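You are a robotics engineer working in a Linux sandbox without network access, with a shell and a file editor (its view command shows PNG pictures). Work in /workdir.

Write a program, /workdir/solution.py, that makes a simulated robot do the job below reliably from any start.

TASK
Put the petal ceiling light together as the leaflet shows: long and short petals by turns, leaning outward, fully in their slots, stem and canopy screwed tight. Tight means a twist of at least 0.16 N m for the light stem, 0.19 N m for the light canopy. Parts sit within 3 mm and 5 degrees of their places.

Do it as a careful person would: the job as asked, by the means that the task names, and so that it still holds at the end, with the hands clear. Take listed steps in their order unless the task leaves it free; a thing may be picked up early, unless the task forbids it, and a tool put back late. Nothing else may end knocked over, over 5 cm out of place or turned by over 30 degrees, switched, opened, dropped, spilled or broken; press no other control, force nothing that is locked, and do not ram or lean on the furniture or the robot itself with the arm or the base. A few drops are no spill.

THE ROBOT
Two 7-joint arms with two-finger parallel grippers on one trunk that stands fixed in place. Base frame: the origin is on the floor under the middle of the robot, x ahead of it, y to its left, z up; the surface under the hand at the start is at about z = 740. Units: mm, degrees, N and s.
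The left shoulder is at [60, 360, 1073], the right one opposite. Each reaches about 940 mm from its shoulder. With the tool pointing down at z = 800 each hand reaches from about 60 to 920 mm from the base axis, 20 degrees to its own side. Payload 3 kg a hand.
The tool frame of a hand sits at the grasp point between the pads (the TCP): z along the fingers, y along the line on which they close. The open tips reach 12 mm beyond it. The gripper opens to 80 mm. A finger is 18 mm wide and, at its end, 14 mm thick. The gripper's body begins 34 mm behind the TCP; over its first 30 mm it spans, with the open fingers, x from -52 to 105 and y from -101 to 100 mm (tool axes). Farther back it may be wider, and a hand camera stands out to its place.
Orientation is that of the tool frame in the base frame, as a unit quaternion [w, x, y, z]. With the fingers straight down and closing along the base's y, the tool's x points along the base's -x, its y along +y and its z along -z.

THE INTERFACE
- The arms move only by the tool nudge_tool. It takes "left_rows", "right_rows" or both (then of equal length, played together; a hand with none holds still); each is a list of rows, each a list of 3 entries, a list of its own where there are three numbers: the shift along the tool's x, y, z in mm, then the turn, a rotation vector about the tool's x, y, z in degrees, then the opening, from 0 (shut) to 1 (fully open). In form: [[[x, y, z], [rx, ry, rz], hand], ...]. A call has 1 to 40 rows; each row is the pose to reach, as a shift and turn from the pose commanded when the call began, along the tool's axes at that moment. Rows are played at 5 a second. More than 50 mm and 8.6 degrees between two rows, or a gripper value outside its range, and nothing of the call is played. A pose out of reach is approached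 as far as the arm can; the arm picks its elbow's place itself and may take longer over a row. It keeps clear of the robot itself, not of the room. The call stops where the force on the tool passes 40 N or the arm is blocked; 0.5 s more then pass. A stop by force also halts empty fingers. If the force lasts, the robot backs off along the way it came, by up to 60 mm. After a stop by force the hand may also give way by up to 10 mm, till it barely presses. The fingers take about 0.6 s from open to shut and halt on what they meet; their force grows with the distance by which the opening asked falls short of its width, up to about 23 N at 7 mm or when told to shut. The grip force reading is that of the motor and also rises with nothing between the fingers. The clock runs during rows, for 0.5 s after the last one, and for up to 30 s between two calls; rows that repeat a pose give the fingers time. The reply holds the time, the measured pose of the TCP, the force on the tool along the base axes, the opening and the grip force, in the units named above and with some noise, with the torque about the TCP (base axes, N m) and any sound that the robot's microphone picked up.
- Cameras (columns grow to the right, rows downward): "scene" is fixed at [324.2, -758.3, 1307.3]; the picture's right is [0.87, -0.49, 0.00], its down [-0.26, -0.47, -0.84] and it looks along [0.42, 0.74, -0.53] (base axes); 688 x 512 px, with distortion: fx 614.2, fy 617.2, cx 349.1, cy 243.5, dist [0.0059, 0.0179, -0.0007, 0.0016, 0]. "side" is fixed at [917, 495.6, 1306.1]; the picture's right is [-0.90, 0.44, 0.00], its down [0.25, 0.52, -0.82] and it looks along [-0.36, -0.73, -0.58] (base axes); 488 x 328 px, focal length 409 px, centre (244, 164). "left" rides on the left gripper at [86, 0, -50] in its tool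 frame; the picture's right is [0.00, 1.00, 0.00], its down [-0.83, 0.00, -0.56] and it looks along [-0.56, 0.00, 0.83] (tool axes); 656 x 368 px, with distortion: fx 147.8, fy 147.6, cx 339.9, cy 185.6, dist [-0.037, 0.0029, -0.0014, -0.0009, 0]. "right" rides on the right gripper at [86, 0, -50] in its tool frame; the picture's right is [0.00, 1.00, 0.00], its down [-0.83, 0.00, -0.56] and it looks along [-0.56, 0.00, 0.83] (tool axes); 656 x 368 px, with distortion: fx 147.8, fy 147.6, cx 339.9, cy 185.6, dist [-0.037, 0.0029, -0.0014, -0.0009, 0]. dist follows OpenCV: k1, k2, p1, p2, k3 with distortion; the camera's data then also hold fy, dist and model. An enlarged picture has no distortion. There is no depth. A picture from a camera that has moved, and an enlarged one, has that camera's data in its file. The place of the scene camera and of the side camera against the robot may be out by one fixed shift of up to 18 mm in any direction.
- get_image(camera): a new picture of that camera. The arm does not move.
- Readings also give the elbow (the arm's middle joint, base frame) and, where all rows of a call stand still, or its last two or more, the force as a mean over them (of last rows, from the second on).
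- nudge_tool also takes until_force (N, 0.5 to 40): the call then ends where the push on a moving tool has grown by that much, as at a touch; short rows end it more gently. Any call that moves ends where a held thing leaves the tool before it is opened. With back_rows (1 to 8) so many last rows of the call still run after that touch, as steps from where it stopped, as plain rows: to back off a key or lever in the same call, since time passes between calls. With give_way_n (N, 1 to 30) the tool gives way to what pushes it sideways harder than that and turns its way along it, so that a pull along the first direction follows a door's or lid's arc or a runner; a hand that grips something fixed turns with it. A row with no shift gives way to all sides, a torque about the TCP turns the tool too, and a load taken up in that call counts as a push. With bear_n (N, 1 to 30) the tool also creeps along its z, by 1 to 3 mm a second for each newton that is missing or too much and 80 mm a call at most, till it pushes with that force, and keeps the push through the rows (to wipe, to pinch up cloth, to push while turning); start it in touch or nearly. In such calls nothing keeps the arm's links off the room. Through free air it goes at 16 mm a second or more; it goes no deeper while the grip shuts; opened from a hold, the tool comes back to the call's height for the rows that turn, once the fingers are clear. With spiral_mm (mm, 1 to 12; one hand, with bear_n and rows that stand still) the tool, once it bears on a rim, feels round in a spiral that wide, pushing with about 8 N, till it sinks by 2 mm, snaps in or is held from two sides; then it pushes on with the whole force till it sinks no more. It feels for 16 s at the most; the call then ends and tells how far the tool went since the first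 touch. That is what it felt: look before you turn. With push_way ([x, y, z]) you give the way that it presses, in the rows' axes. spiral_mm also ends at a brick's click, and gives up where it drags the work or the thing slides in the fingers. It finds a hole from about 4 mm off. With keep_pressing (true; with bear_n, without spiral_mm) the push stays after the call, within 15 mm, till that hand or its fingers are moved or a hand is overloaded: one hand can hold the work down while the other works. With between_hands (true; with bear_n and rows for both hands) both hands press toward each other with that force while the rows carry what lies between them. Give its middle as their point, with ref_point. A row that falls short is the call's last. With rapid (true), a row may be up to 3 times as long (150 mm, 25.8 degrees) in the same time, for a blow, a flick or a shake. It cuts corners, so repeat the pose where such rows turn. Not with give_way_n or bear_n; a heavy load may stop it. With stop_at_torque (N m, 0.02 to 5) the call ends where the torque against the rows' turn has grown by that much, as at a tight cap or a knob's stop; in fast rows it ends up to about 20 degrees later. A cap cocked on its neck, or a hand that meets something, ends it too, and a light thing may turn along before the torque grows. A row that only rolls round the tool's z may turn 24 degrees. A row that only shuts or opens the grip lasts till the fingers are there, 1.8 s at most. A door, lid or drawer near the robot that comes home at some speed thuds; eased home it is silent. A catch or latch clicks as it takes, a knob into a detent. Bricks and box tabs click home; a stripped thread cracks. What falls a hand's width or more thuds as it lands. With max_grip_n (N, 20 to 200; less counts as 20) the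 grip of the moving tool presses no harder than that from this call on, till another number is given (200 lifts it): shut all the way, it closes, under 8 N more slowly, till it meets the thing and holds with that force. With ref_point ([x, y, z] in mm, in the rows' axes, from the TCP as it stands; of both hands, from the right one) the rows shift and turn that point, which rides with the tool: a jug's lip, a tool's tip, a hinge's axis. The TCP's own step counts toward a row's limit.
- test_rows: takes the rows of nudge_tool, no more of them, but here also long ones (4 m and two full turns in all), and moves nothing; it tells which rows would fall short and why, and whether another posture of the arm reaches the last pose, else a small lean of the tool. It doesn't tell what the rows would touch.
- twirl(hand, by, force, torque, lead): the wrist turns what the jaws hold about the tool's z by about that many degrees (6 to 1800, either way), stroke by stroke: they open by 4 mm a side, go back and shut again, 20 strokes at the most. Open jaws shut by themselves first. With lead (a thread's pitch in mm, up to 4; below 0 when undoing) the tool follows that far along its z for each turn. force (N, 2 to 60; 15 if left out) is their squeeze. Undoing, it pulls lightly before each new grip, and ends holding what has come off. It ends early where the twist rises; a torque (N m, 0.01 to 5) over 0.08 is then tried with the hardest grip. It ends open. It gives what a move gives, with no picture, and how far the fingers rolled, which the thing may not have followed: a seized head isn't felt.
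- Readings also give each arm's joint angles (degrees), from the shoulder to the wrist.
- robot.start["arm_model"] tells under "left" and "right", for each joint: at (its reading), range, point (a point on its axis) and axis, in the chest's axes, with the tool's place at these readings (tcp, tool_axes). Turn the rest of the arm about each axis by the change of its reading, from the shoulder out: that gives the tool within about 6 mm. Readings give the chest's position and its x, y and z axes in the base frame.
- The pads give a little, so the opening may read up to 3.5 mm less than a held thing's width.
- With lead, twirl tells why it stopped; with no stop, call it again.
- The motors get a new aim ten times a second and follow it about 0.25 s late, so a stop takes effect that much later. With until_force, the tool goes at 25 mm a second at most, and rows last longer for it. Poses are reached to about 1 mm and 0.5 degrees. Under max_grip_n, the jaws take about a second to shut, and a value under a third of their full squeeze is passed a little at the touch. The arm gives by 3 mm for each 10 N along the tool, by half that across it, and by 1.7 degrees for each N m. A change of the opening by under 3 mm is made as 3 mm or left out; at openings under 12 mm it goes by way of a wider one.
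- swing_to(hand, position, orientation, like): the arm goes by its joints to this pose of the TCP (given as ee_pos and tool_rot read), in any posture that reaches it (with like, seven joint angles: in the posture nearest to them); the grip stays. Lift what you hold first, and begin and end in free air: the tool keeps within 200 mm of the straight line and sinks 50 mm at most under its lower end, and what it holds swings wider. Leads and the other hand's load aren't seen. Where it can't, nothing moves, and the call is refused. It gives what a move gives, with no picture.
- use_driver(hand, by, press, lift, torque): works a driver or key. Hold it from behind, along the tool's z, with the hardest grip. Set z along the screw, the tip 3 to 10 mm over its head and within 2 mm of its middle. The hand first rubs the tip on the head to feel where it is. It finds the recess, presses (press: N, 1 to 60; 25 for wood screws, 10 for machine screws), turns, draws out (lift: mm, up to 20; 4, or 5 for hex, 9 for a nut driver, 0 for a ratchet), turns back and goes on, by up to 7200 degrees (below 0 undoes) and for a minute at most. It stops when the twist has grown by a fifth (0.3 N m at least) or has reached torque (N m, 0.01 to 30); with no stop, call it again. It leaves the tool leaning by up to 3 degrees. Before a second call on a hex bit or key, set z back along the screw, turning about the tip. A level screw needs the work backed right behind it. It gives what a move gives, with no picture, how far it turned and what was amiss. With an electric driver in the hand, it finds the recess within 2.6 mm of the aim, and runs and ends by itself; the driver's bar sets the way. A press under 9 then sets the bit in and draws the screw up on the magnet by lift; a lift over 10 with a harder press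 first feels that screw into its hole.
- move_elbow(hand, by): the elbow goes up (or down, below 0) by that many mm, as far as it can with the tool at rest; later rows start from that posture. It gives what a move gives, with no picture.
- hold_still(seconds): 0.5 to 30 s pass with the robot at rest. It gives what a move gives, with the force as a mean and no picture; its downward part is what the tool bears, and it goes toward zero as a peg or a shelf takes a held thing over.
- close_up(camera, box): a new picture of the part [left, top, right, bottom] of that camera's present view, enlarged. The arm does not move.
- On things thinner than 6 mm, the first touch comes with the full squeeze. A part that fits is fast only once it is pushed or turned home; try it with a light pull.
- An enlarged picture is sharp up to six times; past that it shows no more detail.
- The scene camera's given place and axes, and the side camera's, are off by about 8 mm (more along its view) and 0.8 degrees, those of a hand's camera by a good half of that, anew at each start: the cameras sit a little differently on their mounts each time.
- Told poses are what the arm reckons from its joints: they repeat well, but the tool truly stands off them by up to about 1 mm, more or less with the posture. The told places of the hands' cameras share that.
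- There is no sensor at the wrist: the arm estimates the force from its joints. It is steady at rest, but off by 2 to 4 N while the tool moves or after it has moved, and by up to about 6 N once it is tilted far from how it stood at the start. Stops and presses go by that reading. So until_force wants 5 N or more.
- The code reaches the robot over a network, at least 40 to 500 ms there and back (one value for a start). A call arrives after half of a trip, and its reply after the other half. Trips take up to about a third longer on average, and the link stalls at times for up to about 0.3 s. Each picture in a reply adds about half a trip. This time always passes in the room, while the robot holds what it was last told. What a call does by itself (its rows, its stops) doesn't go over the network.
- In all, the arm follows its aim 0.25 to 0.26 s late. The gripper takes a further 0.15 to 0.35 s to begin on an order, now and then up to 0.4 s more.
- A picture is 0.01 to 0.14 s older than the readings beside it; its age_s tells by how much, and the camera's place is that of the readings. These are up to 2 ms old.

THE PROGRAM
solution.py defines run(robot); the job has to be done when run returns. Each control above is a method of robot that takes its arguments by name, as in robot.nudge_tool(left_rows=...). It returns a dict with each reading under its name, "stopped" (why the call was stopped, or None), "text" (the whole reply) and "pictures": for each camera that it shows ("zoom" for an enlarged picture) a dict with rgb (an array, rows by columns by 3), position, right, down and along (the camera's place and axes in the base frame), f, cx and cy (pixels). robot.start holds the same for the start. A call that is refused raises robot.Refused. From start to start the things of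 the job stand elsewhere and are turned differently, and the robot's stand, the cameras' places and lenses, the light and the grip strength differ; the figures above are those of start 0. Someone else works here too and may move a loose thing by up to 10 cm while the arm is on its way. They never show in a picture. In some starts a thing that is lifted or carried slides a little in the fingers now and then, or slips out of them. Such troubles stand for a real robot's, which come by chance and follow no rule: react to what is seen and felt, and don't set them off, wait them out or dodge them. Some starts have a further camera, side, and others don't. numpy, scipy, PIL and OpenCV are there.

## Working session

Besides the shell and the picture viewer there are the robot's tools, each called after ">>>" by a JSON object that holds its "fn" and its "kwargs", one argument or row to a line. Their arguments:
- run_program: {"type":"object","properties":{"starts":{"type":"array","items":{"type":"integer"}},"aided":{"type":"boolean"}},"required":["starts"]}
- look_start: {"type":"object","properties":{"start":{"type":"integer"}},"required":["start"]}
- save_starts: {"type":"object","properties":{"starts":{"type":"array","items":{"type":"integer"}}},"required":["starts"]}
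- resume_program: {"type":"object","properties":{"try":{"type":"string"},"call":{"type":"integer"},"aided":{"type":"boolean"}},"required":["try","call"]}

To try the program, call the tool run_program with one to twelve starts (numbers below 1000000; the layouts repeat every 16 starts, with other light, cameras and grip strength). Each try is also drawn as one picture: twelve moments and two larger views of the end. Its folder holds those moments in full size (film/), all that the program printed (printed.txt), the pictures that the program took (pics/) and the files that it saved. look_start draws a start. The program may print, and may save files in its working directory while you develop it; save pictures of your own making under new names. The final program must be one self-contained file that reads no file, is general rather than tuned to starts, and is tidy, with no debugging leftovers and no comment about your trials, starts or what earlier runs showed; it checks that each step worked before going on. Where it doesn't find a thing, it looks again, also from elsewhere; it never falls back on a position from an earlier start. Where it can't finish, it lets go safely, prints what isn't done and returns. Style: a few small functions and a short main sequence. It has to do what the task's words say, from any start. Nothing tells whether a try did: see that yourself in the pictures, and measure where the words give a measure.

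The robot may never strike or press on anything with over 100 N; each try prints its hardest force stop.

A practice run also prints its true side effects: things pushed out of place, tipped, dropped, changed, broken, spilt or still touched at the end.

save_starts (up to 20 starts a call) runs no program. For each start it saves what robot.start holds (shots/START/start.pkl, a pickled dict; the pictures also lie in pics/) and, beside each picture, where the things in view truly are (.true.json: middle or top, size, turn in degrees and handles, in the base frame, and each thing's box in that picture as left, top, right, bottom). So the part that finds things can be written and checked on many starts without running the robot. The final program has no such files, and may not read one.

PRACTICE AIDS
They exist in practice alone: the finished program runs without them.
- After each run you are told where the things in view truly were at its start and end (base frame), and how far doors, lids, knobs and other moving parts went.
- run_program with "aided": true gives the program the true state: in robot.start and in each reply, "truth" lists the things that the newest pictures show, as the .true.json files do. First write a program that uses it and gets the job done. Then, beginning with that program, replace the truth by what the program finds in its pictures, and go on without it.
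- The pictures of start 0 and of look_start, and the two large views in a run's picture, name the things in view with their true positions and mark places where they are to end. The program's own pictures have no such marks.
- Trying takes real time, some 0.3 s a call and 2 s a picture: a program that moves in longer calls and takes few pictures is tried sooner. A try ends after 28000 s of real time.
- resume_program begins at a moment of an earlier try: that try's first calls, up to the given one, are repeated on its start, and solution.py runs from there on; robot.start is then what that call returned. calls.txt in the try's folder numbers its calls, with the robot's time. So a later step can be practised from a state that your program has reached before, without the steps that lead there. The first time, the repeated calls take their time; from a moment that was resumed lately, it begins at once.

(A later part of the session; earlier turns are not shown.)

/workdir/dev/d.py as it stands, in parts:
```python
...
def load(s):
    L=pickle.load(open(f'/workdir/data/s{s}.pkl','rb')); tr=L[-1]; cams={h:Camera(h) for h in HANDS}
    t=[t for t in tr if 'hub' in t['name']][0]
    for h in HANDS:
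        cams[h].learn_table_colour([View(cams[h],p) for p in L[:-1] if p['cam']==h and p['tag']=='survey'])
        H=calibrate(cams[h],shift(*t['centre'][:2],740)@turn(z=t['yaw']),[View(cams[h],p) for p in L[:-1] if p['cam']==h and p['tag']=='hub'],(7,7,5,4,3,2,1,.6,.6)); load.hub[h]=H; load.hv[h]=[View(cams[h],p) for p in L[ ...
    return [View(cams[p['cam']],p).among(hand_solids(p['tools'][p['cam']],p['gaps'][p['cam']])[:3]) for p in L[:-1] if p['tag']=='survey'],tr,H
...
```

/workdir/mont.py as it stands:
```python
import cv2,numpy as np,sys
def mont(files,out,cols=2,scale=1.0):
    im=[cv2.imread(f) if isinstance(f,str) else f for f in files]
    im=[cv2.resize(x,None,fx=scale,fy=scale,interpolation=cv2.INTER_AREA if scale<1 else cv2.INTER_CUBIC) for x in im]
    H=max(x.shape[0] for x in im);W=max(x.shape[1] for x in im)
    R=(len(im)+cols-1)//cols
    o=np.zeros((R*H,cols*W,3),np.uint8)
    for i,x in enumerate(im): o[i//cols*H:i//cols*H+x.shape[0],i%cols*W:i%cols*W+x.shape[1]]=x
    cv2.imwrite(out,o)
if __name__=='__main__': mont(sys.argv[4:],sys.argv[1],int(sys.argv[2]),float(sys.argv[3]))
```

```bash
cd /workdir; cat src/15_search.py; cat dev/d.py; cat dev/wrap.py; cat dev/t17.py; cat lg.sh
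```

```text
# ---------------------------------------------------------------- searching the table

class Votes:
    """For each cell over the table, up to a height, the share of the views that show a colour there."""

    def __init__(self, views, images, height, cell=4.0):
        low = self.low = np.array([TABLE_EDGE, -700, TABLE + 2])
        self.cell = cell
        size = np.ceil(((1040, 780, TABLE + height) - low) / cell).astype(int) + 1
        total, self.count = np.zeros((2, size[2], size[0], size[1]), np.float32)
        rows, columns = np.ogrid[:size[0], :size[1]]
        for view, image in zip(views, images):
            lens = pose(axes=[[view.focal, 0, view.centre[0]], [0, view.focal, view.centre[1]], [0, 0, 1]])
            layers = np.dstack([image / 255, 1 - view.nearness]).astype(np.float32)
            for level in range(size[2]):
                plane = [[0, cell, low[0]], [cell, 0, low[1]], [0, 0, low[2] + level * cell], [0, 0, 1]]
                warp = (lens @ inverse(view.pose))[:3] @ plane
                seen = cv2.warpPerspective(layers, warp, (size[1], size[0]), flags=cv2.WARP_INVERSE_MAP)
                depth = (warp[2, 0] * columns + warp[2, 2]).astype(np.float32) + np.float32(warp[2, 1] * rows)
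                shown = ((1 - seen[..., 1]) * (depth - cell) < 1) & (depth > 20)
                total[level] += seen[..., 0] * shown
                self.count[level] += shown
        self.count = np.moveaxis(self.count, 0, 2)
        self.share = np.ascontiguousarray((np.moveaxis(total, 0, 2) + 0.15) / (self.count + 0.4))
        self.share[[0, -1]] = self.share[:, [0, -1]] = self.share[..., -1] = 0

    def places(self, cells):
        return np.argwhere(cells) * self.cell + self.low

    def mean_at(self, poses, points, share):
        """The mean share at the points of a body, for many poses of it."""
        cells = (moved(poses.astype(np.float32), np.float32(points)) - np.float32(self.low)) / self.cell + 0.5
        index = np.ravel_multi_index(np.moveaxis(cells.astype(np.int32), -1, 0), share.shape, mode="clip")
        return (share.ravel()[index] * (cells[..., 2] > -1)).mean(-1)


def spread_out(points, count):
    """So many of the points, as far from each other as may be."""
    chosen, distance = [], length(points - points.mean(0))
    for _ in range(count):
        chosen.append(points[distance.argmax()])
        distance = np.minimum(distance if len(chosen) > 1 else np.inf, length(points - chosen[-1]))
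    return np.array(chosen)


def many_poses(places, rotations):
    out = np.tile(np.eye(4), (len(places), 1, 1))
    out[:, :3, 3], out[:, :3, :3] = places, rotations.as_matrix()
    return out


def probes(shape, height):
    """Points on the shape and points just off its sharp edges, up to a height."""
    points, _, one, other = np.swapaxes(shape.edges, 0, 1)
    around = (points + 8 * unit(one + other))[((one * other).sum(1) < 0.7) & (points[:, 2] < height)]
    around[:, 2] = np.maximum(around[:, 2], shape.skin[:, 2].min())
    return spread_out(shape.skin[shape.skin[:, 2] < height], 70), spread_out(around, 50)


def local_best(poses, scores, centre, count):
    """Which poses are among the `count` best in their neighbourhood, best first."""
    order = np.argsort(-scores)
    cells = np.floor(moved(poses[order], centre[None])[:, 0, :2] / 40) @ (1, 1000)
    rank = np.tril(cells[:, None] == cells, -1).sum(1)
    return order[(rank < count) & (scores[order] > 0.1)]


def likely_poses(shape, votes, stances):
    """Poses at which the shape fills cells of its colour and ends where they end, best first.

    `stances` are the ways it may stand on the table; with none it may lie any way.
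    """
    inside, around = probes(shape, (votes.share.shape[2] - 3) * votes.cell if stances else np.inf)
    seeds, centre = thinned(votes.places(votes.share > 0.65), 14), inside.mean(0)
    if stances:
        seeds, stances = thinned(seeds * (1, 1, 0), 14) + TABLE * UP, np.array(stances)
        spread = np.array([8, 8, 1, 0, 0, 4 * (len(stances) > 3)])
    else:
        anchor = shape.skin[length(shape.skin - centre).argmin()]
        stances = many_poses(np.zeros((1200, 3)), Rotation.random(1200, random_state=0)) @ shift(*-anchor)
        spread = np.array([6, 6, 6, 12, 12, 12])
    if len(seeds) == 0:
        return []
    random = np.random.default_rng(0)
    seeds, blurred = random.permutation(seeds)[:2000], ndimage.gaussian_filter(ndimage.maximum_filter(votes.share, 3), 1)
    scores = np.array([votes.mean_at(shift(*seed) @ stances, inside[:20], blurred) for seed in seeds])
    poses = np.array([shift(*seed) @ stances[k] for seed, row in zip(seeds, scores) for k in np.argsort(-row)[:2]])
    for size in np.geomspace(1, 0.15, 12):
        steps = random.normal(size=(20, 6)) * spread * size * (np.arange(20) > 0)[:, None]
        steps = many_poses(steps[:, :3], Rotation.from_rotvec(steps[:, 3:], degrees=True))
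        trials = poses[:, None] @ (shift(*centre) @ steps @ shift(*-centre))
        scores = votes.mean_at(trials, inside, votes.share) - 0.6 * votes.mean_at(trials, around, votes.share)
        poses = trials[np.arange(len(trials)), scores.argmax(1)]
        poses = poses[local_best(poses, scores.max(1), centre, 8 + 30 * size ** 2)]
    return list(poses)


def apart(shape, one, other):
    """How far two poses of a shape differ, on average over its skin."""
    points = shape.skin[::max(1, len(shape.skin) // 100)]
    return cKDTree(moved(one, shape.skin)).query(moved(other, points))[0].mean()


def best_views(views, shape, where, count):
    points = moved(where, shape.skin[::10])
    worth = [view.shows(points).mean() * view.focal / length(points - view.pose[:3, 3]).mean() for view in views]
    return [views[k] for k in np.argsort(worth)[::-1][:count] if worth[k] > 0]


def fill(shape, where, views):
    """How much of the shape shows in its own colour, counted in whole views."""
    points = moved(where, shape.skin[::max(1, len(shape.skin) // 150)])
    return sum(np.mean(view.at(view.colour(shape.colour), view.project(points)) / 255 * view.shows(points))
               for view in views)


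def look_alikes(shape):
    """Changes of a pose that leave much of the outline as it was."""
    if shape is HUB:
        return [turn(z=angle) for angle in range(0, 36, 9)]
    if shape is LEAFLET:
        return [shift(y=step) for step in sorted(range(-224, 225, 14), key=abs)]
    if shape not in PETALS:
        return [shift(z=step) for step in (0, -8, 8)]
    middle = shape.skin.mean(0)
    chord, *others = np.linalg.svd(shape.skin - middle, full_matrices=False)[2]
    turns = [chord * angle for angle in (0, 180, 35, -35, 145, -145, 70, -70, 110, -110)] + [axis * 180 for axis in others]
    return [shift(*middle) @ turn(*by) @ shift(*-middle) for by in turns]


def fit_likeliest(shape, poses, views, leeway):
    """Fit the first pose and its rivals at that place; gives the result and the poses elsewhere."""
    middles = moved(np.array(poses), shape.middle[None])[:, 0]
    near, rivals = length(middles - middles[0]) < 0.5 * shape.radius, []
    for where in itertools.compress(poses, near):
        if len(rivals) < 5 and all(apart(shape, where, rival) > 2.5 for rival in rivals):
            rivals.append(where)
    views = best_views(views, shape, poses[0], 6)
    where, support = best_fit(shape, rivals, views, leeway)
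    where, support = best_fit(shape, [where @ change for change in look_alikes(shape)], views, leeway)
    return where, support, list(itertools.compress(poses, ~near))


def search(shape, views, count, height, stances=None):
    """Up to `count` poses of a shape below a height. Each find is blanked out, so that it counts once."""
    found, doubtful, before = [], [], -1

    def shows(where):
        return (moved(where, shape.vertices)[:, 2].min() > TABLE - 9 and
                fill(shape, where, best_views(views, shape, where, 5)) > min(1, (80 / shape.radius) ** 2))

    while before < len(found) < count:
        before = len(found)
        poses = likely_poses(shape, Votes(views, [view.colour(shape.colour) for view in views], height), stances)
        for _ in range(count - before + 3):
            if poses and len(found) < count:
                where, support, poses = fit_likeliest(shape, poses, views, UPRIGHT if stances else FREE)
                if support > 0.55 and shows(where):
                    found.append(where)
                    views = [view.without([(shape, where)]) for view in views]
                    poses = list(filter(shows, poses))
                elif support > 0.35:
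                    doubtful.append((support, where))
    for _, where in sorted(doubtful, key=lambda pair: -pair[0]):
        if len(found) < count and shows(where):
            found.append(where)
            views = [view.without([(shape, where)]) for view in views]
    return found


def as_expected(view, solids):
    """A view with the known things blanked out, but for the parts that show as they should.

    Also gives how much each pixel shows such a part or the bare table.
    """
    parts = [(shape, where) for shape, where in solids if shape in PETALS + (RACK, HUB)]
    shown = np.max([view.colour("table") * 0] + [view.silhouette(*part) * view.colour(part[0].colour) for part in parts], 0)
    out = view.without(solids)
    out.nearness = np.where(shown > 128, view.among(solids).nearness, out.nearness)
    return out, np.maximum(shown, view.colour("table"))


def find_clutter(views, solids):
    """Points on whatever stands on the table besides the known things."""
    views, expected = zip(*(as_expected(view, solids) for view in views))
    votes = Votes(views, [255 - image for image in expected], 200, cell=5)
    filled = (votes.share > 0.8) & (votes.count >= 2)
    filled[..., 0] = filled[..., 1]
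    borne = np.logical_and.accumulate(ndimage.maximum_filter(filled, (5, 5, 1)), axis=2)
    filled = ndimage.binary_opening(filled & borne, np.ones((2, 2, 1)))
    filled = np.logical_or.accumulate(filled[..., ::-1], axis=2)[..., ::-1]
    return votes.places(filled & ~ndimage.binary_erosion(filled, iterations=4, border_value=1))


def carved(clutter, view, solids):
    """The points of clutter that a view does not see through."""
    view, expected = as_expected(view, solids)
    return clutter[~view.shows(clutter) | (view.at(cv2.blur(expected, (7, 7)), view.project(clutter)) < 235)]


import sys,glob,pickle,time; sys.path.insert(0,'/workdir')
for _f in sorted(glob.glob('/workdir/src/*.py')): exec(compile(open(_f).read(),_f,'exec'))
from mont import mont
np.set_printoptions(precision=2,suppress=True,linewidth=160)
def show(view,things,sc=1,crop=None):
    im=cv2.resize(view.rgb[...,::-1],None,fx=sc,fy=sc,interpolation=cv2.INTER_CUBIC)
    for s,w in things:
        for u in view.project(outline(view,s,w)[0]): cv2.circle(im,tuple(((u+.5)*sc*16-8).astype(int)),8 if sc<2 else 12,(255,255,0),-1,cv2.LINE_AA,4)
    return im
def load(s):
    L=pickle.load(open(f'/workdir/data/s{s}.pkl','rb')); tr=L[-1]; cams={h:Camera(h) for h in HANDS}
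    t=[t for t in tr if 'hub' in t['name']][0]
    for h in HANDS:
        cams[h].learn_table_colour([View(cams[h],p) for p in L[:-1] if p['cam']==h and p['tag']=='survey'])
        H=calibrate(cams[h],shift(*t['centre'][:2],740)@turn(z=t['yaw']),[View(cams[h],p) for p in L[:-1] if p['cam']==h and p['tag']=='hub'],(7,7,5,4,3,2,1,.6,.6)); load.hub[h]=H; load.hv[h]=[View(cams[h],p) for p in L[:-1] if p['cam']==h and p['tag']=='hub']
    return [View(cams[p['cam']],p).among(hand_solids(p['tools'][p['cam']],p['gaps'][p['cam']])[:3]) for p in L[:-1] if p['tag']=='survey'],tr,H
load.hub={}; load.hv={}
NAMES={s.name:s for s in(HUB,RACK,BOARD,LEAFLET,CANOPY,RING,STEM,SHORT,LONG)}
class Fake:
    class Refused(Exception): pass
    def __init__(s,lay): s.start=pickle.load(open(f'/workdir/shots/{lay}/start.pkl','rb'))
def setpose(arm,T):
    q=Rotation.from_matrix(T[:3,:3]).as_quat(); r=arm.cell.readings; r[arm.name+'_ee_pos']=T[:3,3]; r[arm.name+'_tool_rot']=[q[3],*q[:3]]; r[arm.name+'_joint angles']=arm.kinematics.solve(T)[0][0]
def fake(lay):
    c=Cell(Fake(lay)); K,c.clutter=pickle.load(open(f'/workdir/data/k{lay+16}.pkl','rb')); c.things=[Thing(NAMES[n],P) for n,P in K]
    for a in c.arms: setpose(a,shift(310,570*a.side,1090)@downward())
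    return c
def gdesc(g,P):
    T=P@g.tool; return f"{'F' if g.final else ''}w{g.width:.0f}/{g.opening:.0f}@{g.tool[2,3]:.0f} tilt{np.degrees(np.arccos(-T[2,2])):.0f} c{g.cost:.1f}"
def state(run,n):
    d=glob.glob(f'/workdir/runs/{run}*/st')[0]; f=Fake(0); f.start=pickle.load(open(d+'/start.pkl','rb')); c=Cell(f); S=pickle.load(open(f'{d}/{n}.pkl','rb'))
    for nm,P,seat in S['things']: t=Thing(NAMES[nm],P); t.seat=seat; c.things.append(t)
    c.clutter=S['clutter'].astype(float)
    for a in c.arms: setpose(a,shift(310,570*a.side,1090)@downward())
    return c
def near(c,*p): return min(c.things,key=lambda t:length(moved(t.pose,t.shape.middle)[:len(p)]-p))
import json
def pic(run,n):
    d=glob.glob(f'/workdir/runs/{run}*')[0]; calls=[int(l.split()[0]) for l in open(d+'/calls.txt') if 'close_up' in l]
    F=sorted(glob.glob(d+'/pics/*_zoom.json'),key=lambda f:int(f.split('/')[-1].split('_')[0])); f=F[calls.index(n)]
    p=json.load(open(f)); p['rgb']=cv2.imread(f[:-4]+'png')[...,::-1].copy(); return p
def last_state(run,n):
    return state(run,max(k for k in (int(f.split('/')[-1][:-4]) for f in glob.glob(f'/workdir/runs/{run}*/st/[0-9]*.pkl')) if k<=n))
def at_pic(run,n,hand):
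    c=last_state(run,n); a=c.arms[HANDS.index(hand)]; setpose(a,told_pose(pic(run,n))@inverse(a.mount)); return c,a
def trouble(run,n):
    d=glob.glob(f'/workdir/runs/{run}*/st')[0]; f=Fake(0); f.start=pickle.load(open(d+'/start.pkl','rb')); c=Cell(f); S=pickle.load(open(f'{d}/T{n}.pkl','rb'))
    for nm,P,seat in S['things']: t=Thing(NAMES[nm],P); t.seat=seat; c.things.append(t)
    c.clutter=S['clutter'].astype(float); c.readings.update(S['readings'])
    for a,(h,a.grip,a.opening,a.shunned,a.camera.offset,a.camera.table_colour) in zip(c.arms,S['arms']): a.held=None if h is None else c.things[h]
    return c,S['goal']
def fitcase(run,n):
    S=pickle.load(open(glob.glob(f'/workdir/runs/{run}*/st/F{n}.pkl')[0],'rb')); N=dict(NAMES,post=POST,**{FOOT.name:FOOT}); V=[]
    for rgb,T,f,c,nn,o,tc in S['views']:
        cam=Camera('x'); cam.offset,cam.table_colour=o,tc; v=View(cam,dict(rgb=rgb,position=T[:3,3],right=T[:3,0],down=T[:3,1],along=T[:3,2],f=f,cx=c[0]+.5,cy=c[1]+.5)); v.nearness=nn.astype(np.float32); V.append(v.among([(N[n],P) for n,P in S['solids']]))
    return N[S['shape']],S['guess'],V,S
def survey_of(run,last):
    """views of the 18 pictures up to a call"""
    d=glob.glob(f'/workdir/runs/{run}*')[0]; calls=[int(l.split()[0]) for l in open(d+'/calls.txt') if 'close_up' in l and int(l.split()[0])<=last][-18:]
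    c=last_state(run,last); S=pickle.load(open(sorted(glob.glob(d+'/st/[0-9]*.pkl'))[0],'rb')); V=[]
    for a,(a.camera.offset,a.camera.table_colour) in zip(c.arms,S['cams']): pass
    for k,n in enumerate(calls):
        a=c.arms[k//9]; v=View(a.camera,pic(run,n)); V.append(v.among(hand_solids(v.told@inverse(a.mount),30)[:3]))
    return c,V


# ======== DEV WRAPPER
import time as _t, pickle as _p, traceback as _tb, os as _os
np.set_printoptions(precision=1,suppress=True,linewidth=200)
_log=open('log.txt','w',buffering=1); _S={'n':0,'cell':None,'pic':0,'truth':{}, 'tr':[]}
_os.makedirs('o',exist_ok=True); _os.makedirs('st',exist_ok=True)
def L(*a): print(f'[{_S["n"]} {_S["cell"].readings["time"]:.0f}s]',*a,file=_log)
def _wrap(owner,name,after=None,before=None):
    f=getattr(owner,name) if owner else globals()[name]
    def g(*a,**k):
        st=before(*a,**k) if before else None
        r=f(*a,**k)
        if after: after(r,st,*a,**k)
        return r
    if owner: setattr(owner,name,g)
    else: globals()[name]=g
def _nm(t): return f'{t.shape.name}{moved(t.pose,t.shape.middle).round().astype(int)}'
def _terr(t):
    T=_S['cell'].readings.get('truth')
    if not T: return ''
    c=moved(t.pose,t.shape.middle); w=t.shape.name.split()[0]; T=[np.array(x['centre'])-c for x in T if w in x['name']]
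    return f' truth{min(T,key=length)}' if T else ' truth?'
def _call(r,st,cell,control,**k):
    _S['n']+=1
    if r.get('stopped') and control!='close_up' and 'as much as was asked' not in r['stopped']: L('  stop',control,[x for x in k if x.endswith('rows')],r['stopped'][:110])
    ex=[l for l in r['text'].split('\n') if l.startswith(('sound','fingers rolled','strokes')) or 'heard' in l or 'microphone' in l]
    if ex: L('  note',control,*ex)
_wrap(Cell,'call',_call)
def _pre(cell,robot):
    _S['cell']=cell; _S['res']=None
    if robot.start.get('time',1)>0:
        f=open('/workdir/dev/resume.txt').read().strip(); _S['res']=_p.load(open(f,'rb')); robot.start=_p.load(open(_os.path.dirname(f)+'/start.pkl','rb'))
    _p.dump(dict(robot.start),open('st/start.pkl','wb'))
def _ci(r,st,cell,robot):
    d=_S['res']
    if d:
        N={s.name:s for s,*_ in SOUGHT}; _S['n']=d['n']; _S['skip']=1; cell.call('hold_still',seconds=.5)
        for n,P,seat in d['things']: t=Thing(N[n],P); t.seat=seat; cell.things.append(t)
        cell.clutter=d['clutter']; cell.surveys=1
        for a,(o,c) in zip(cell.arms,d['cams']): a.camera.offset,a.camera.table_colour,a.camera.learnt=o,c,True; a.opening=min(80,a.gap)
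_wrap(Cell,'__init__',_ci,_pre)
def _dump(cell,*a):
    _p.dump(dict(n=_S['n'],things=[(t.shape.name,t.pose,t.seat) for t in cell.things],clutter=cell.clutter.astype(np.float32),cams=[(a.camera.offset,a.camera.table_colour) for a in cell.arms]),open(f'st/{_S["n"]}.pkl','wb'))
_ts=take_stock
def take_stock(cell):
    if _S.pop('skip',0): return
    t=_t.process_time(); _ts(cell); L('stock',f'cpu{_t.process_time()-t:.0f}',*[f'{s.name}:{len(cell.of(s))}' for s,*_ in SOUGHT],'clutter',len(cell.clutter)); L('   ',*[_nm(t) for t in cell.things if t.shape in PARTS and t.seat is None])
def _tinit(self,*a):
    Exception.__init__(self,*a); L('TROUBLE',type(self).__name__,*a,'@',' '.join(f.name for f in _tb.extract_stack()[-9:-1] if f.name not in('g','run','_run','<module>'))); _S['tr'].append(f'{_S["n"]}:{a[0][:60]}')
    if 'falls short' in a[0]:
        m=next(x for x in _S['cell'].arms if x.name in a[0]); g=m.shunned[-1]; L('   short',g[:3,3],g[:3,2],twist(inverse(m.tool)@g),m.joints,m.kinematics.solve(g)[0][0],[l for l in _S['cell'].readings['text'].split('\n') if not l.startswith(('left_','right_','time','chest'))])
    c=_S['cell']; _p.dump(dict(things=[(t.shape.name,t.pose,t.seat) for t in c.things],clutter=c.clutter.astype(np.float32),readings={k:v for k,v in c.readings.items() if k not in('pictures',)},arms=[(c.things.index(a.held) if a.held in c.things else None,a.grip,a.opening,a.shunned,a.camera.offset,a.camera.table_colour) for a in c.arms],goal=_S.get('goal')),open(f'st/T{_S["n"]}.pkl','wb'))
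    if len(_S['tr'])>11: raise KeyError('too many')
Trouble.__init__=_tinit
_wrap(Arm,'travel',None,lambda a,g:_S.update(goal=g))
def _overlay(r,st,cell,thing,views,*a,**k):
    where,sup=r; _S['sup']=sup
    if len(views)>3 or not views: return
    if sup<.62: _p.dump(dict(shape=thing.shape.name,guess=thing.pose,where=where,sup=sup,solids=[(s.name,P) for s,P in cell.solids(but=thing)],views=[(v.rgb,v.told,v.focal,v.centre,v.nearness.astype(np.float16),v.camera.offset,v.camera.table_colour) for v in views]),open(f'st/F{_S["n"]}.pkl','wb'))
    ims=[]
    for v in views:
        im=v.rgb[...,::-1].copy(); v=v.among(cell.solids(but=thing))
        for u in v.project(outline(v,thing.shape,where)[0]): cv2.circle(im,tuple((u*16).astype(int)),10,(255,255,0),-1,cv2.LINE_AA,4)
        ims.append(cv2.resize(im,(int(im.shape[1]*400/im.shape[0]),400)))
    im=np.hstack(ims); cv2.putText(im,f'{_S["n"]} {sup:.2f}',(4,18),0,.6,(0,255,255),2); cv2.imwrite(f'o/{_S["n"]:04d}_{thing.shape.name[:2]}.jpg',im)
_wrap(Cell,'refit',_overlay)
def _d(t,P): return twist(inverse(P@shift(*t.shape.middle))@t.pose@shift(*t.shape.middle))
_wrap(None,'locate',lambda r,P,c,t,v:L('  locate',_nm(t),_d(t,P),f's{_S["sup"]:.2f}'+_terr(t)),lambda c,t,v:t.pose)
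_wrap(None,'look_at_held',lambda r,P,c,a,v=None:L('  held',a.name,len(v or []),r,_d(a.held,P),f's{_S["sup"]:.2f} gap{a.gap}'+_terr(a.held)),lambda c,a,v=None:a.held.pose)
_wrap(None,'learn_camera',lambda r,s,c,a,v:L('camera',a.name,twist(a.camera.offset).round(2).tolist(),twist(c.hub.pose),_terr(c.hub)))
_wrap(None,'install',lambda r,s,c,sh:L('done',[(s.name[:2],len(c.mounted(s))) for s in PARTS],f'cpu{_t.process_time():.0f}'),lambda c,sh:(_dump(c),L('INSTALL',sh.name)))
_wrap(None,'choose',lambda r,s,c,sh:L(' chose',r[0].__name__,_nm(r[2]),r[1].name))
def _g(g,P): T=P@g.tool; return f"{'F' if g.final else ''}w{g.width:.0f}/{g.opening:.0f}@{g.tool[2,3]:.0f} tilt{np.degrees(np.arccos(-T[2,2])):.0f} c{g.cost:.1f}"
_wrap(None,'best_grasp',lambda r,s,c,a,t:r[1] and _tb.extract_stack()[-3].name=='pick' and L(' grasp',_g(r[1],t.pose),f'{r[0]:.1f}'))
_wrap(None,'plan_hand_over',lambda r,s,c,a:L(' meet',_g(r[0],r[1]),r[1][:3,3],'giver',(r[1]@inverse(a.grip))[:3,2],'taker',(r[1]@r[0].tool)[:3,2]))
_wrap(Arm,'take',lambda r,s,a,t:L('  closed',a.name,a.gap,a.cell.readings[a.name+'_contact_force']))
_wrap(Arm,'touch',lambda r,s,a,goal,**k:L('  touch left',twist(inverse(goal)@a.tool)[:3],a.cell.readings[a.name+'_contact_force']))
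_wrap(None,'line_up',lambda r,s,c,a,seat:(_S.update(seat=seat),L('  lined',*off_seat(c,a.held,seat))))
_wrap(None,'insert',lambda r,s,c,a:L(' inserted',*off_seat(c,a.held,_S['seat']),twist(_S['seat'])[5].round()))
_wrap(None,'set_down',None,lambda c,a:L(' set_down',_nm(a.held)))
def _yaws(c):
    T=c.readings.get('truth') or []
    return ' '.join(f"{x['name'].split()[-1][:3]}{x.get('yaw',0):.0f}" for x in T if any(k in x['name'] for k in('hub','stem','canopy')))
_wrap(None,'locate_hub',lambda r,P,c,a,v=():L('  locate hub',twist(inverse(P)@c.hub.pose)[[0,1,5]],f'yaw{twist(c.hub.pose)[5]:.1f} s{_S["sup"]:.2f}',_yaws(c) if len(c.mounted())>10 else ''),lambda c,a,v=():c.hub.pose)
_wrap(None,'hub_follows',lambda r,s,c,a,*k:L('  hub_follows',k,r,twist(inverse(s)@c.hub.pose),a.tool[:3,3],a.cell.readings[a.name+'_torque']),lambda c,a,*k:c.hub.pose)
_wrap(None,'seat_under',lambda r,s,c,t,u:r is not None and L('  seat',u,*off_seat(c,t,r)))
_wrap(None,'plan_drag',lambda r,s,c,a,t,lim:L(' plan_drag',a.name,_nm(t),f'{lim:.1f}',t.pose[2,:3].round(2).tolist(),*([r[1],'at',moved(inverse(t.pose),r[0][:3,3]),r[0][:3,2]] if r else [None])))
_wrap(None,'drag',lambda r,P,c,a,t,*k:L('  dragged',moved(t.pose,t.shape.middle)-moved(P,t.shape.middle),f's{_S["sup"]:.2f}'+_terr(t)),lambda c,a,t,*k:t.pose)
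if _os.path.exists('/workdir/dev/extra.py'): exec(open('/workdir/dev/extra.py').read())
_run=run
def run(robot):
    try: _run(robot)
    except Exception: L(_tb.format_exc()); print(_tb.format_exc()[-(300 if len(_S['tr'])<12 else 12):])
    c=_S['cell']; print(f'calls {_S["n"]} t{c.readings["time"]:.0f} cpu{_t.process_time():.0f} mem{__import__("resource").getrusage(0).ru_maxrss//1000}',[len(c.mounted(s)) for s in PARTS],[x.replace('the ','')[:44] for x in _S['tr'][:12]])
from d import *
from map import hmap
ims=[]
for run,n,xy in(('023_start53',339,(881,158)),('023_start55',521,(864,274)),('023_start61',579,(861,174))):
    c,_=trouble(run,n); th=near(c,*xy); arm=c.arms[1]
    obs=c.obstacles(but=th); sp=moved(th.pose,[on_spine(th.shape,a)[0] for a in (0,1,2,3,4,5,6,7)]); print(sp.T.round())
    ways,wc,free=slides(obs,moved(th.pose,th.shape.probe)); print([(w[:2].round().tolist()) for w,k in zip(ways,wc) if np.isfinite(k) and length(w)>30][:30])
    for m in(51,44,36):
        arm.kinematics.low[3]=m; tools,costs=presses(arm,obs,sp); print(m,costs.reshape(8,-1).min(1),np.isfinite(costs).sum())
    im=hmap(c); u,v=int(700-sp[4,1]),int(1050-sp[4,0]); ims.append(cv2.resize(im[max(0,v-160):v+200,u-170:u+170],(600,620)))
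cv2.imwrite('/workdir/v/a.png',np.hstack(ims))
#!/bin/sh
# lg.sh run from to [pattern to drop]
awk -F'[][ ]' -v a=$2 -v b=$3 '{n=$2+0; if(n>=a && n<=b) print}' runs/$1*/log.txt | grep -v "${4:-locate hub}" | sed -E 's/ [0-9]+s\]/]/; s/ petal//g; s/([0-9]\.[0-9])[0-9]{3,}/\1/g; s/  +/ /g; s/\[ /[/g; s/truth/T/' | cut -c1-${5:-135}
```

```bash
cd /workdir/dev; cat map.py; time python3 t17.py; ls ../runs | tail -30; df -h /workdir | tail -1
```

```text
exec(open('/workdir/dev/d.py').read())
def hmap(c,extra=None):
    im=np.full((760,1300,3),255,np.uint8)
    def dots(P,col,r):
        P=P[np.argsort(P[:,2])]
        for x,y,z in P:
            k=1-min(1,(z-740)/150)*.8; u,v=int(700-y),int(1050-x); cv2.rectangle(im,(u-r,v-r),(u+r,v+r),[int(k*q) for q in col],-1)
    dots(c.clutter,(200,200,255),2)
    for t in c.things: dots(skin_of(t.solids()),(255,220,150) if t.shape not in PARTS else (60,255,60),1)
    return im
if __name__=='__main__': mont([cv2.resize(hmap(fake(int(l))),None,fx=.55,fy=.55,interpolation=cv2.INTER_AREA) for l in sys.argv[1:]],'v/map.png',2)
[[887. 885. 885. 883. 881. 878. 877. 875.]
 [102. 119. 125. 142. 162. 184. 201. 215.]
 [754. 744. 746. 753. 757. 755. 749. 741.]]
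[[35.0, 0.0], [55.0, 0.0], [34.0, 9.0], [53.0, 14.0], [77.0, 21.0], [30.0, 17.0], [48.0, 27.0], [25.0, 25.0], [18.0, 30.0], [9.0, 34.0], [-17.0, 30.0], [-25.0, 25.0], [-39.0, 39.0], [-57.0, 57.0], [-30.0, 17.0], [34.0, -9.0]]
51 [ inf  inf  inf  inf 1.84 1.61 1.52  inf] 14
44 [ inf  inf  inf  inf 1.56 1.33 1.24  inf] 14
36 [ inf  inf  inf  inf 1.24 1.13 1.11  inf] 14
[[840. 849. 851. 857. 864. 873. 881. 888.]
 [222. 238. 244. 260. 278. 298. 314. 326.]
 [753. 743. 745. 752. 756. 755. 749. 741.]]
[[35.0, 0.0], [55.0, 0.0], [80.0, 0.0], [110.0, 0.0], [34.0, 9.0], [34.0, -9.0]]
51 [1.   0.85 0.86 0.85 0.86 0.96  inf  inf] 72
44 [0.86 0.62 0.62 0.68 0.81 0.88  inf  inf] 74
36 [0.66 0.62 0.53 0.53 0.58 0.88  inf  inf] 75
[[836. 844. 847. 854. 863. 872. 880. 886.]
 [123. 139. 144. 160. 178. 197. 213. 225.]
 [752. 742. 744. 751. 756. 754. 748. 741.]]
[]
51 [ inf 1.56 1.57 1.22 1.37  inf  inf  inf] 78
44 [2.   1.28 1.29 1.11 1.14 1.87  inf  inf] 99
36 [1.68 0.96 0.97 1.03 1.14 1.55  inf  inf] 114
014_start2
015_start2
016_start2
017_start2
018_start32
018_start33
018_start34
018_start35
018_start38
019_start2
020_start33
020_start35
020_start36
020_start38
021_start48
021_start49
021_start50
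021_start51
021_start56
021_start57
021_start60
022_start49
023_start52
023_start53
023_start54
023_start55
023_start58
023_start59
023_start61
023_start63
/dev/vda        252G  5.7G   76G   7% /
real	0m5.423s
user	0m5.483s
sys	0m0.111s
```

View /workdir/v/a.png

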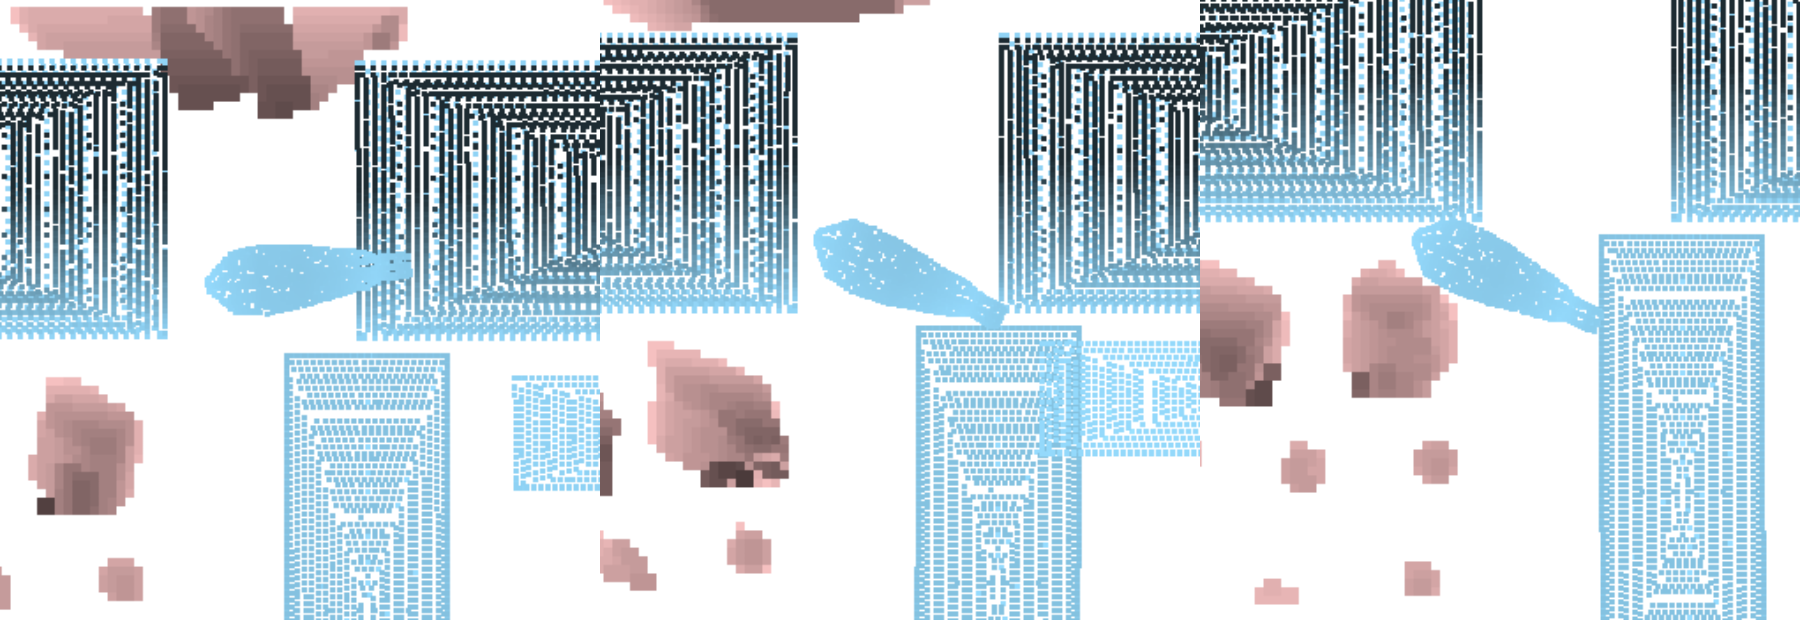

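```bash
cd /workdir; ls runs/023_start53 runs/023_start53/film; ls shots/5/pics; python3 -c "
import json
for s in (5,7,13):
    T=json.load(open(f'shots/{s}/pics/000_scene.true.json'))
    T=T if isinstance(T,list) else T.get('things',T)
    print(s)
    for t in T:
        c=t.get('centre') or t.get('top')
        if c and c[0]>740: print('  ',t['name'],c,t.get('size'),t.get('yaw'))
"
```

```text
runs/023_start53:
calls.txt
film
film.png
log.txt
o
pics
printed.txt
solution.py
st

runs/023_start53/film:
00_0s.png
01_25s.png
02_64s.png
03_95s.png
04_126s.png
05_210s.png
06_275s.png
07_381s.png
08_477s.png
09_595s.png
10_822s.png
11_872s.png
000_left.json
000_left.png
000_left.true.json
000_right.json
000_right.png
000_right.true.json
000_scene.json
000_scene.png
000_scene.true.json
000_side.json
000_side.png
000_side.true.json
5
   long brass petal [799.0, -301.0, 813.0] [71.0, 48.0, 138.0] -95.0
   short copper petal [882.0, 159.0, 748.0] [52.0, 39.0, 104.0] 96.0
   short copper petal [747.0, 122.0, 797.0] [52.0, 39.0, 104.0] 90.0
   light stem [790.0, -80.0, 817.0] [22.0, 22.0, 138.0] 90.0
   light canopy [780.0, -146.0, 766.0] [56.0, 56.0, 36.0] -11.0
7
   long brass petal [747.0, -192.0, 813.0] [71.0, 48.0, 138.0] -90.0
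   long brass petal [809.0, -192.0, 813.0] [71.0, 48.0, 138.0] -90.0
   short copper petal [864.0, 274.0, 747.0] [52.0, 39.0, 104.0] 82.0
   light stem [790.0, 20.0, 817.0] [22.0, 22.0, 138.0] 90.0
   light canopy [790.0, -60.0, 766.0] [56.0, 56.0, 36.0] 90.0
13
   long brass petal [749.0, -369.0, 813.0] [71.0, 48.0, 138.0] -68.0
   long brass petal [806.0, -346.0, 813.0] [71.0, 48.0, 138.0] -68.0
   short copper petal [859.0, 72.0, 797.0] [52.0, 39.0, 104.0] 90.0
   short copper petal [861.0, 175.0, 746.0] [52.0, 39.0, 104.0] 64.0
   light stem [783.0, -149.0, 817.0] [22.0, 22.0, 138.0] 86.0
   light canopy [778.0, -229.0, 766.0] [56.0, 56.0, 36.0] 86.0
```

```bash
cd /workdir; for r in 53 55 61; do ls runs/023_start$r/o | tail -5 | tr '\n' ' '; echo; done; python3 mont.py v/a.png 1 0.9 $(for r in 53 55 61; do ls runs/023_start$r/o/*_sh.jpg | tail -1; done)
```

```text
0354_sh.jpg 0359_sh.jpg 0367_sh.jpg 0375_sh.jpg 0383_sh.jpg 
0531_sh.jpg 0536_sh.jpg 0541_sh.jpg 0549_sh.jpg 0557_sh.jpg 
0583_sh.jpg 0587_sh.jpg 0591_sh.jpg 0595_sh.jpg 0602_sh.jpg 
```

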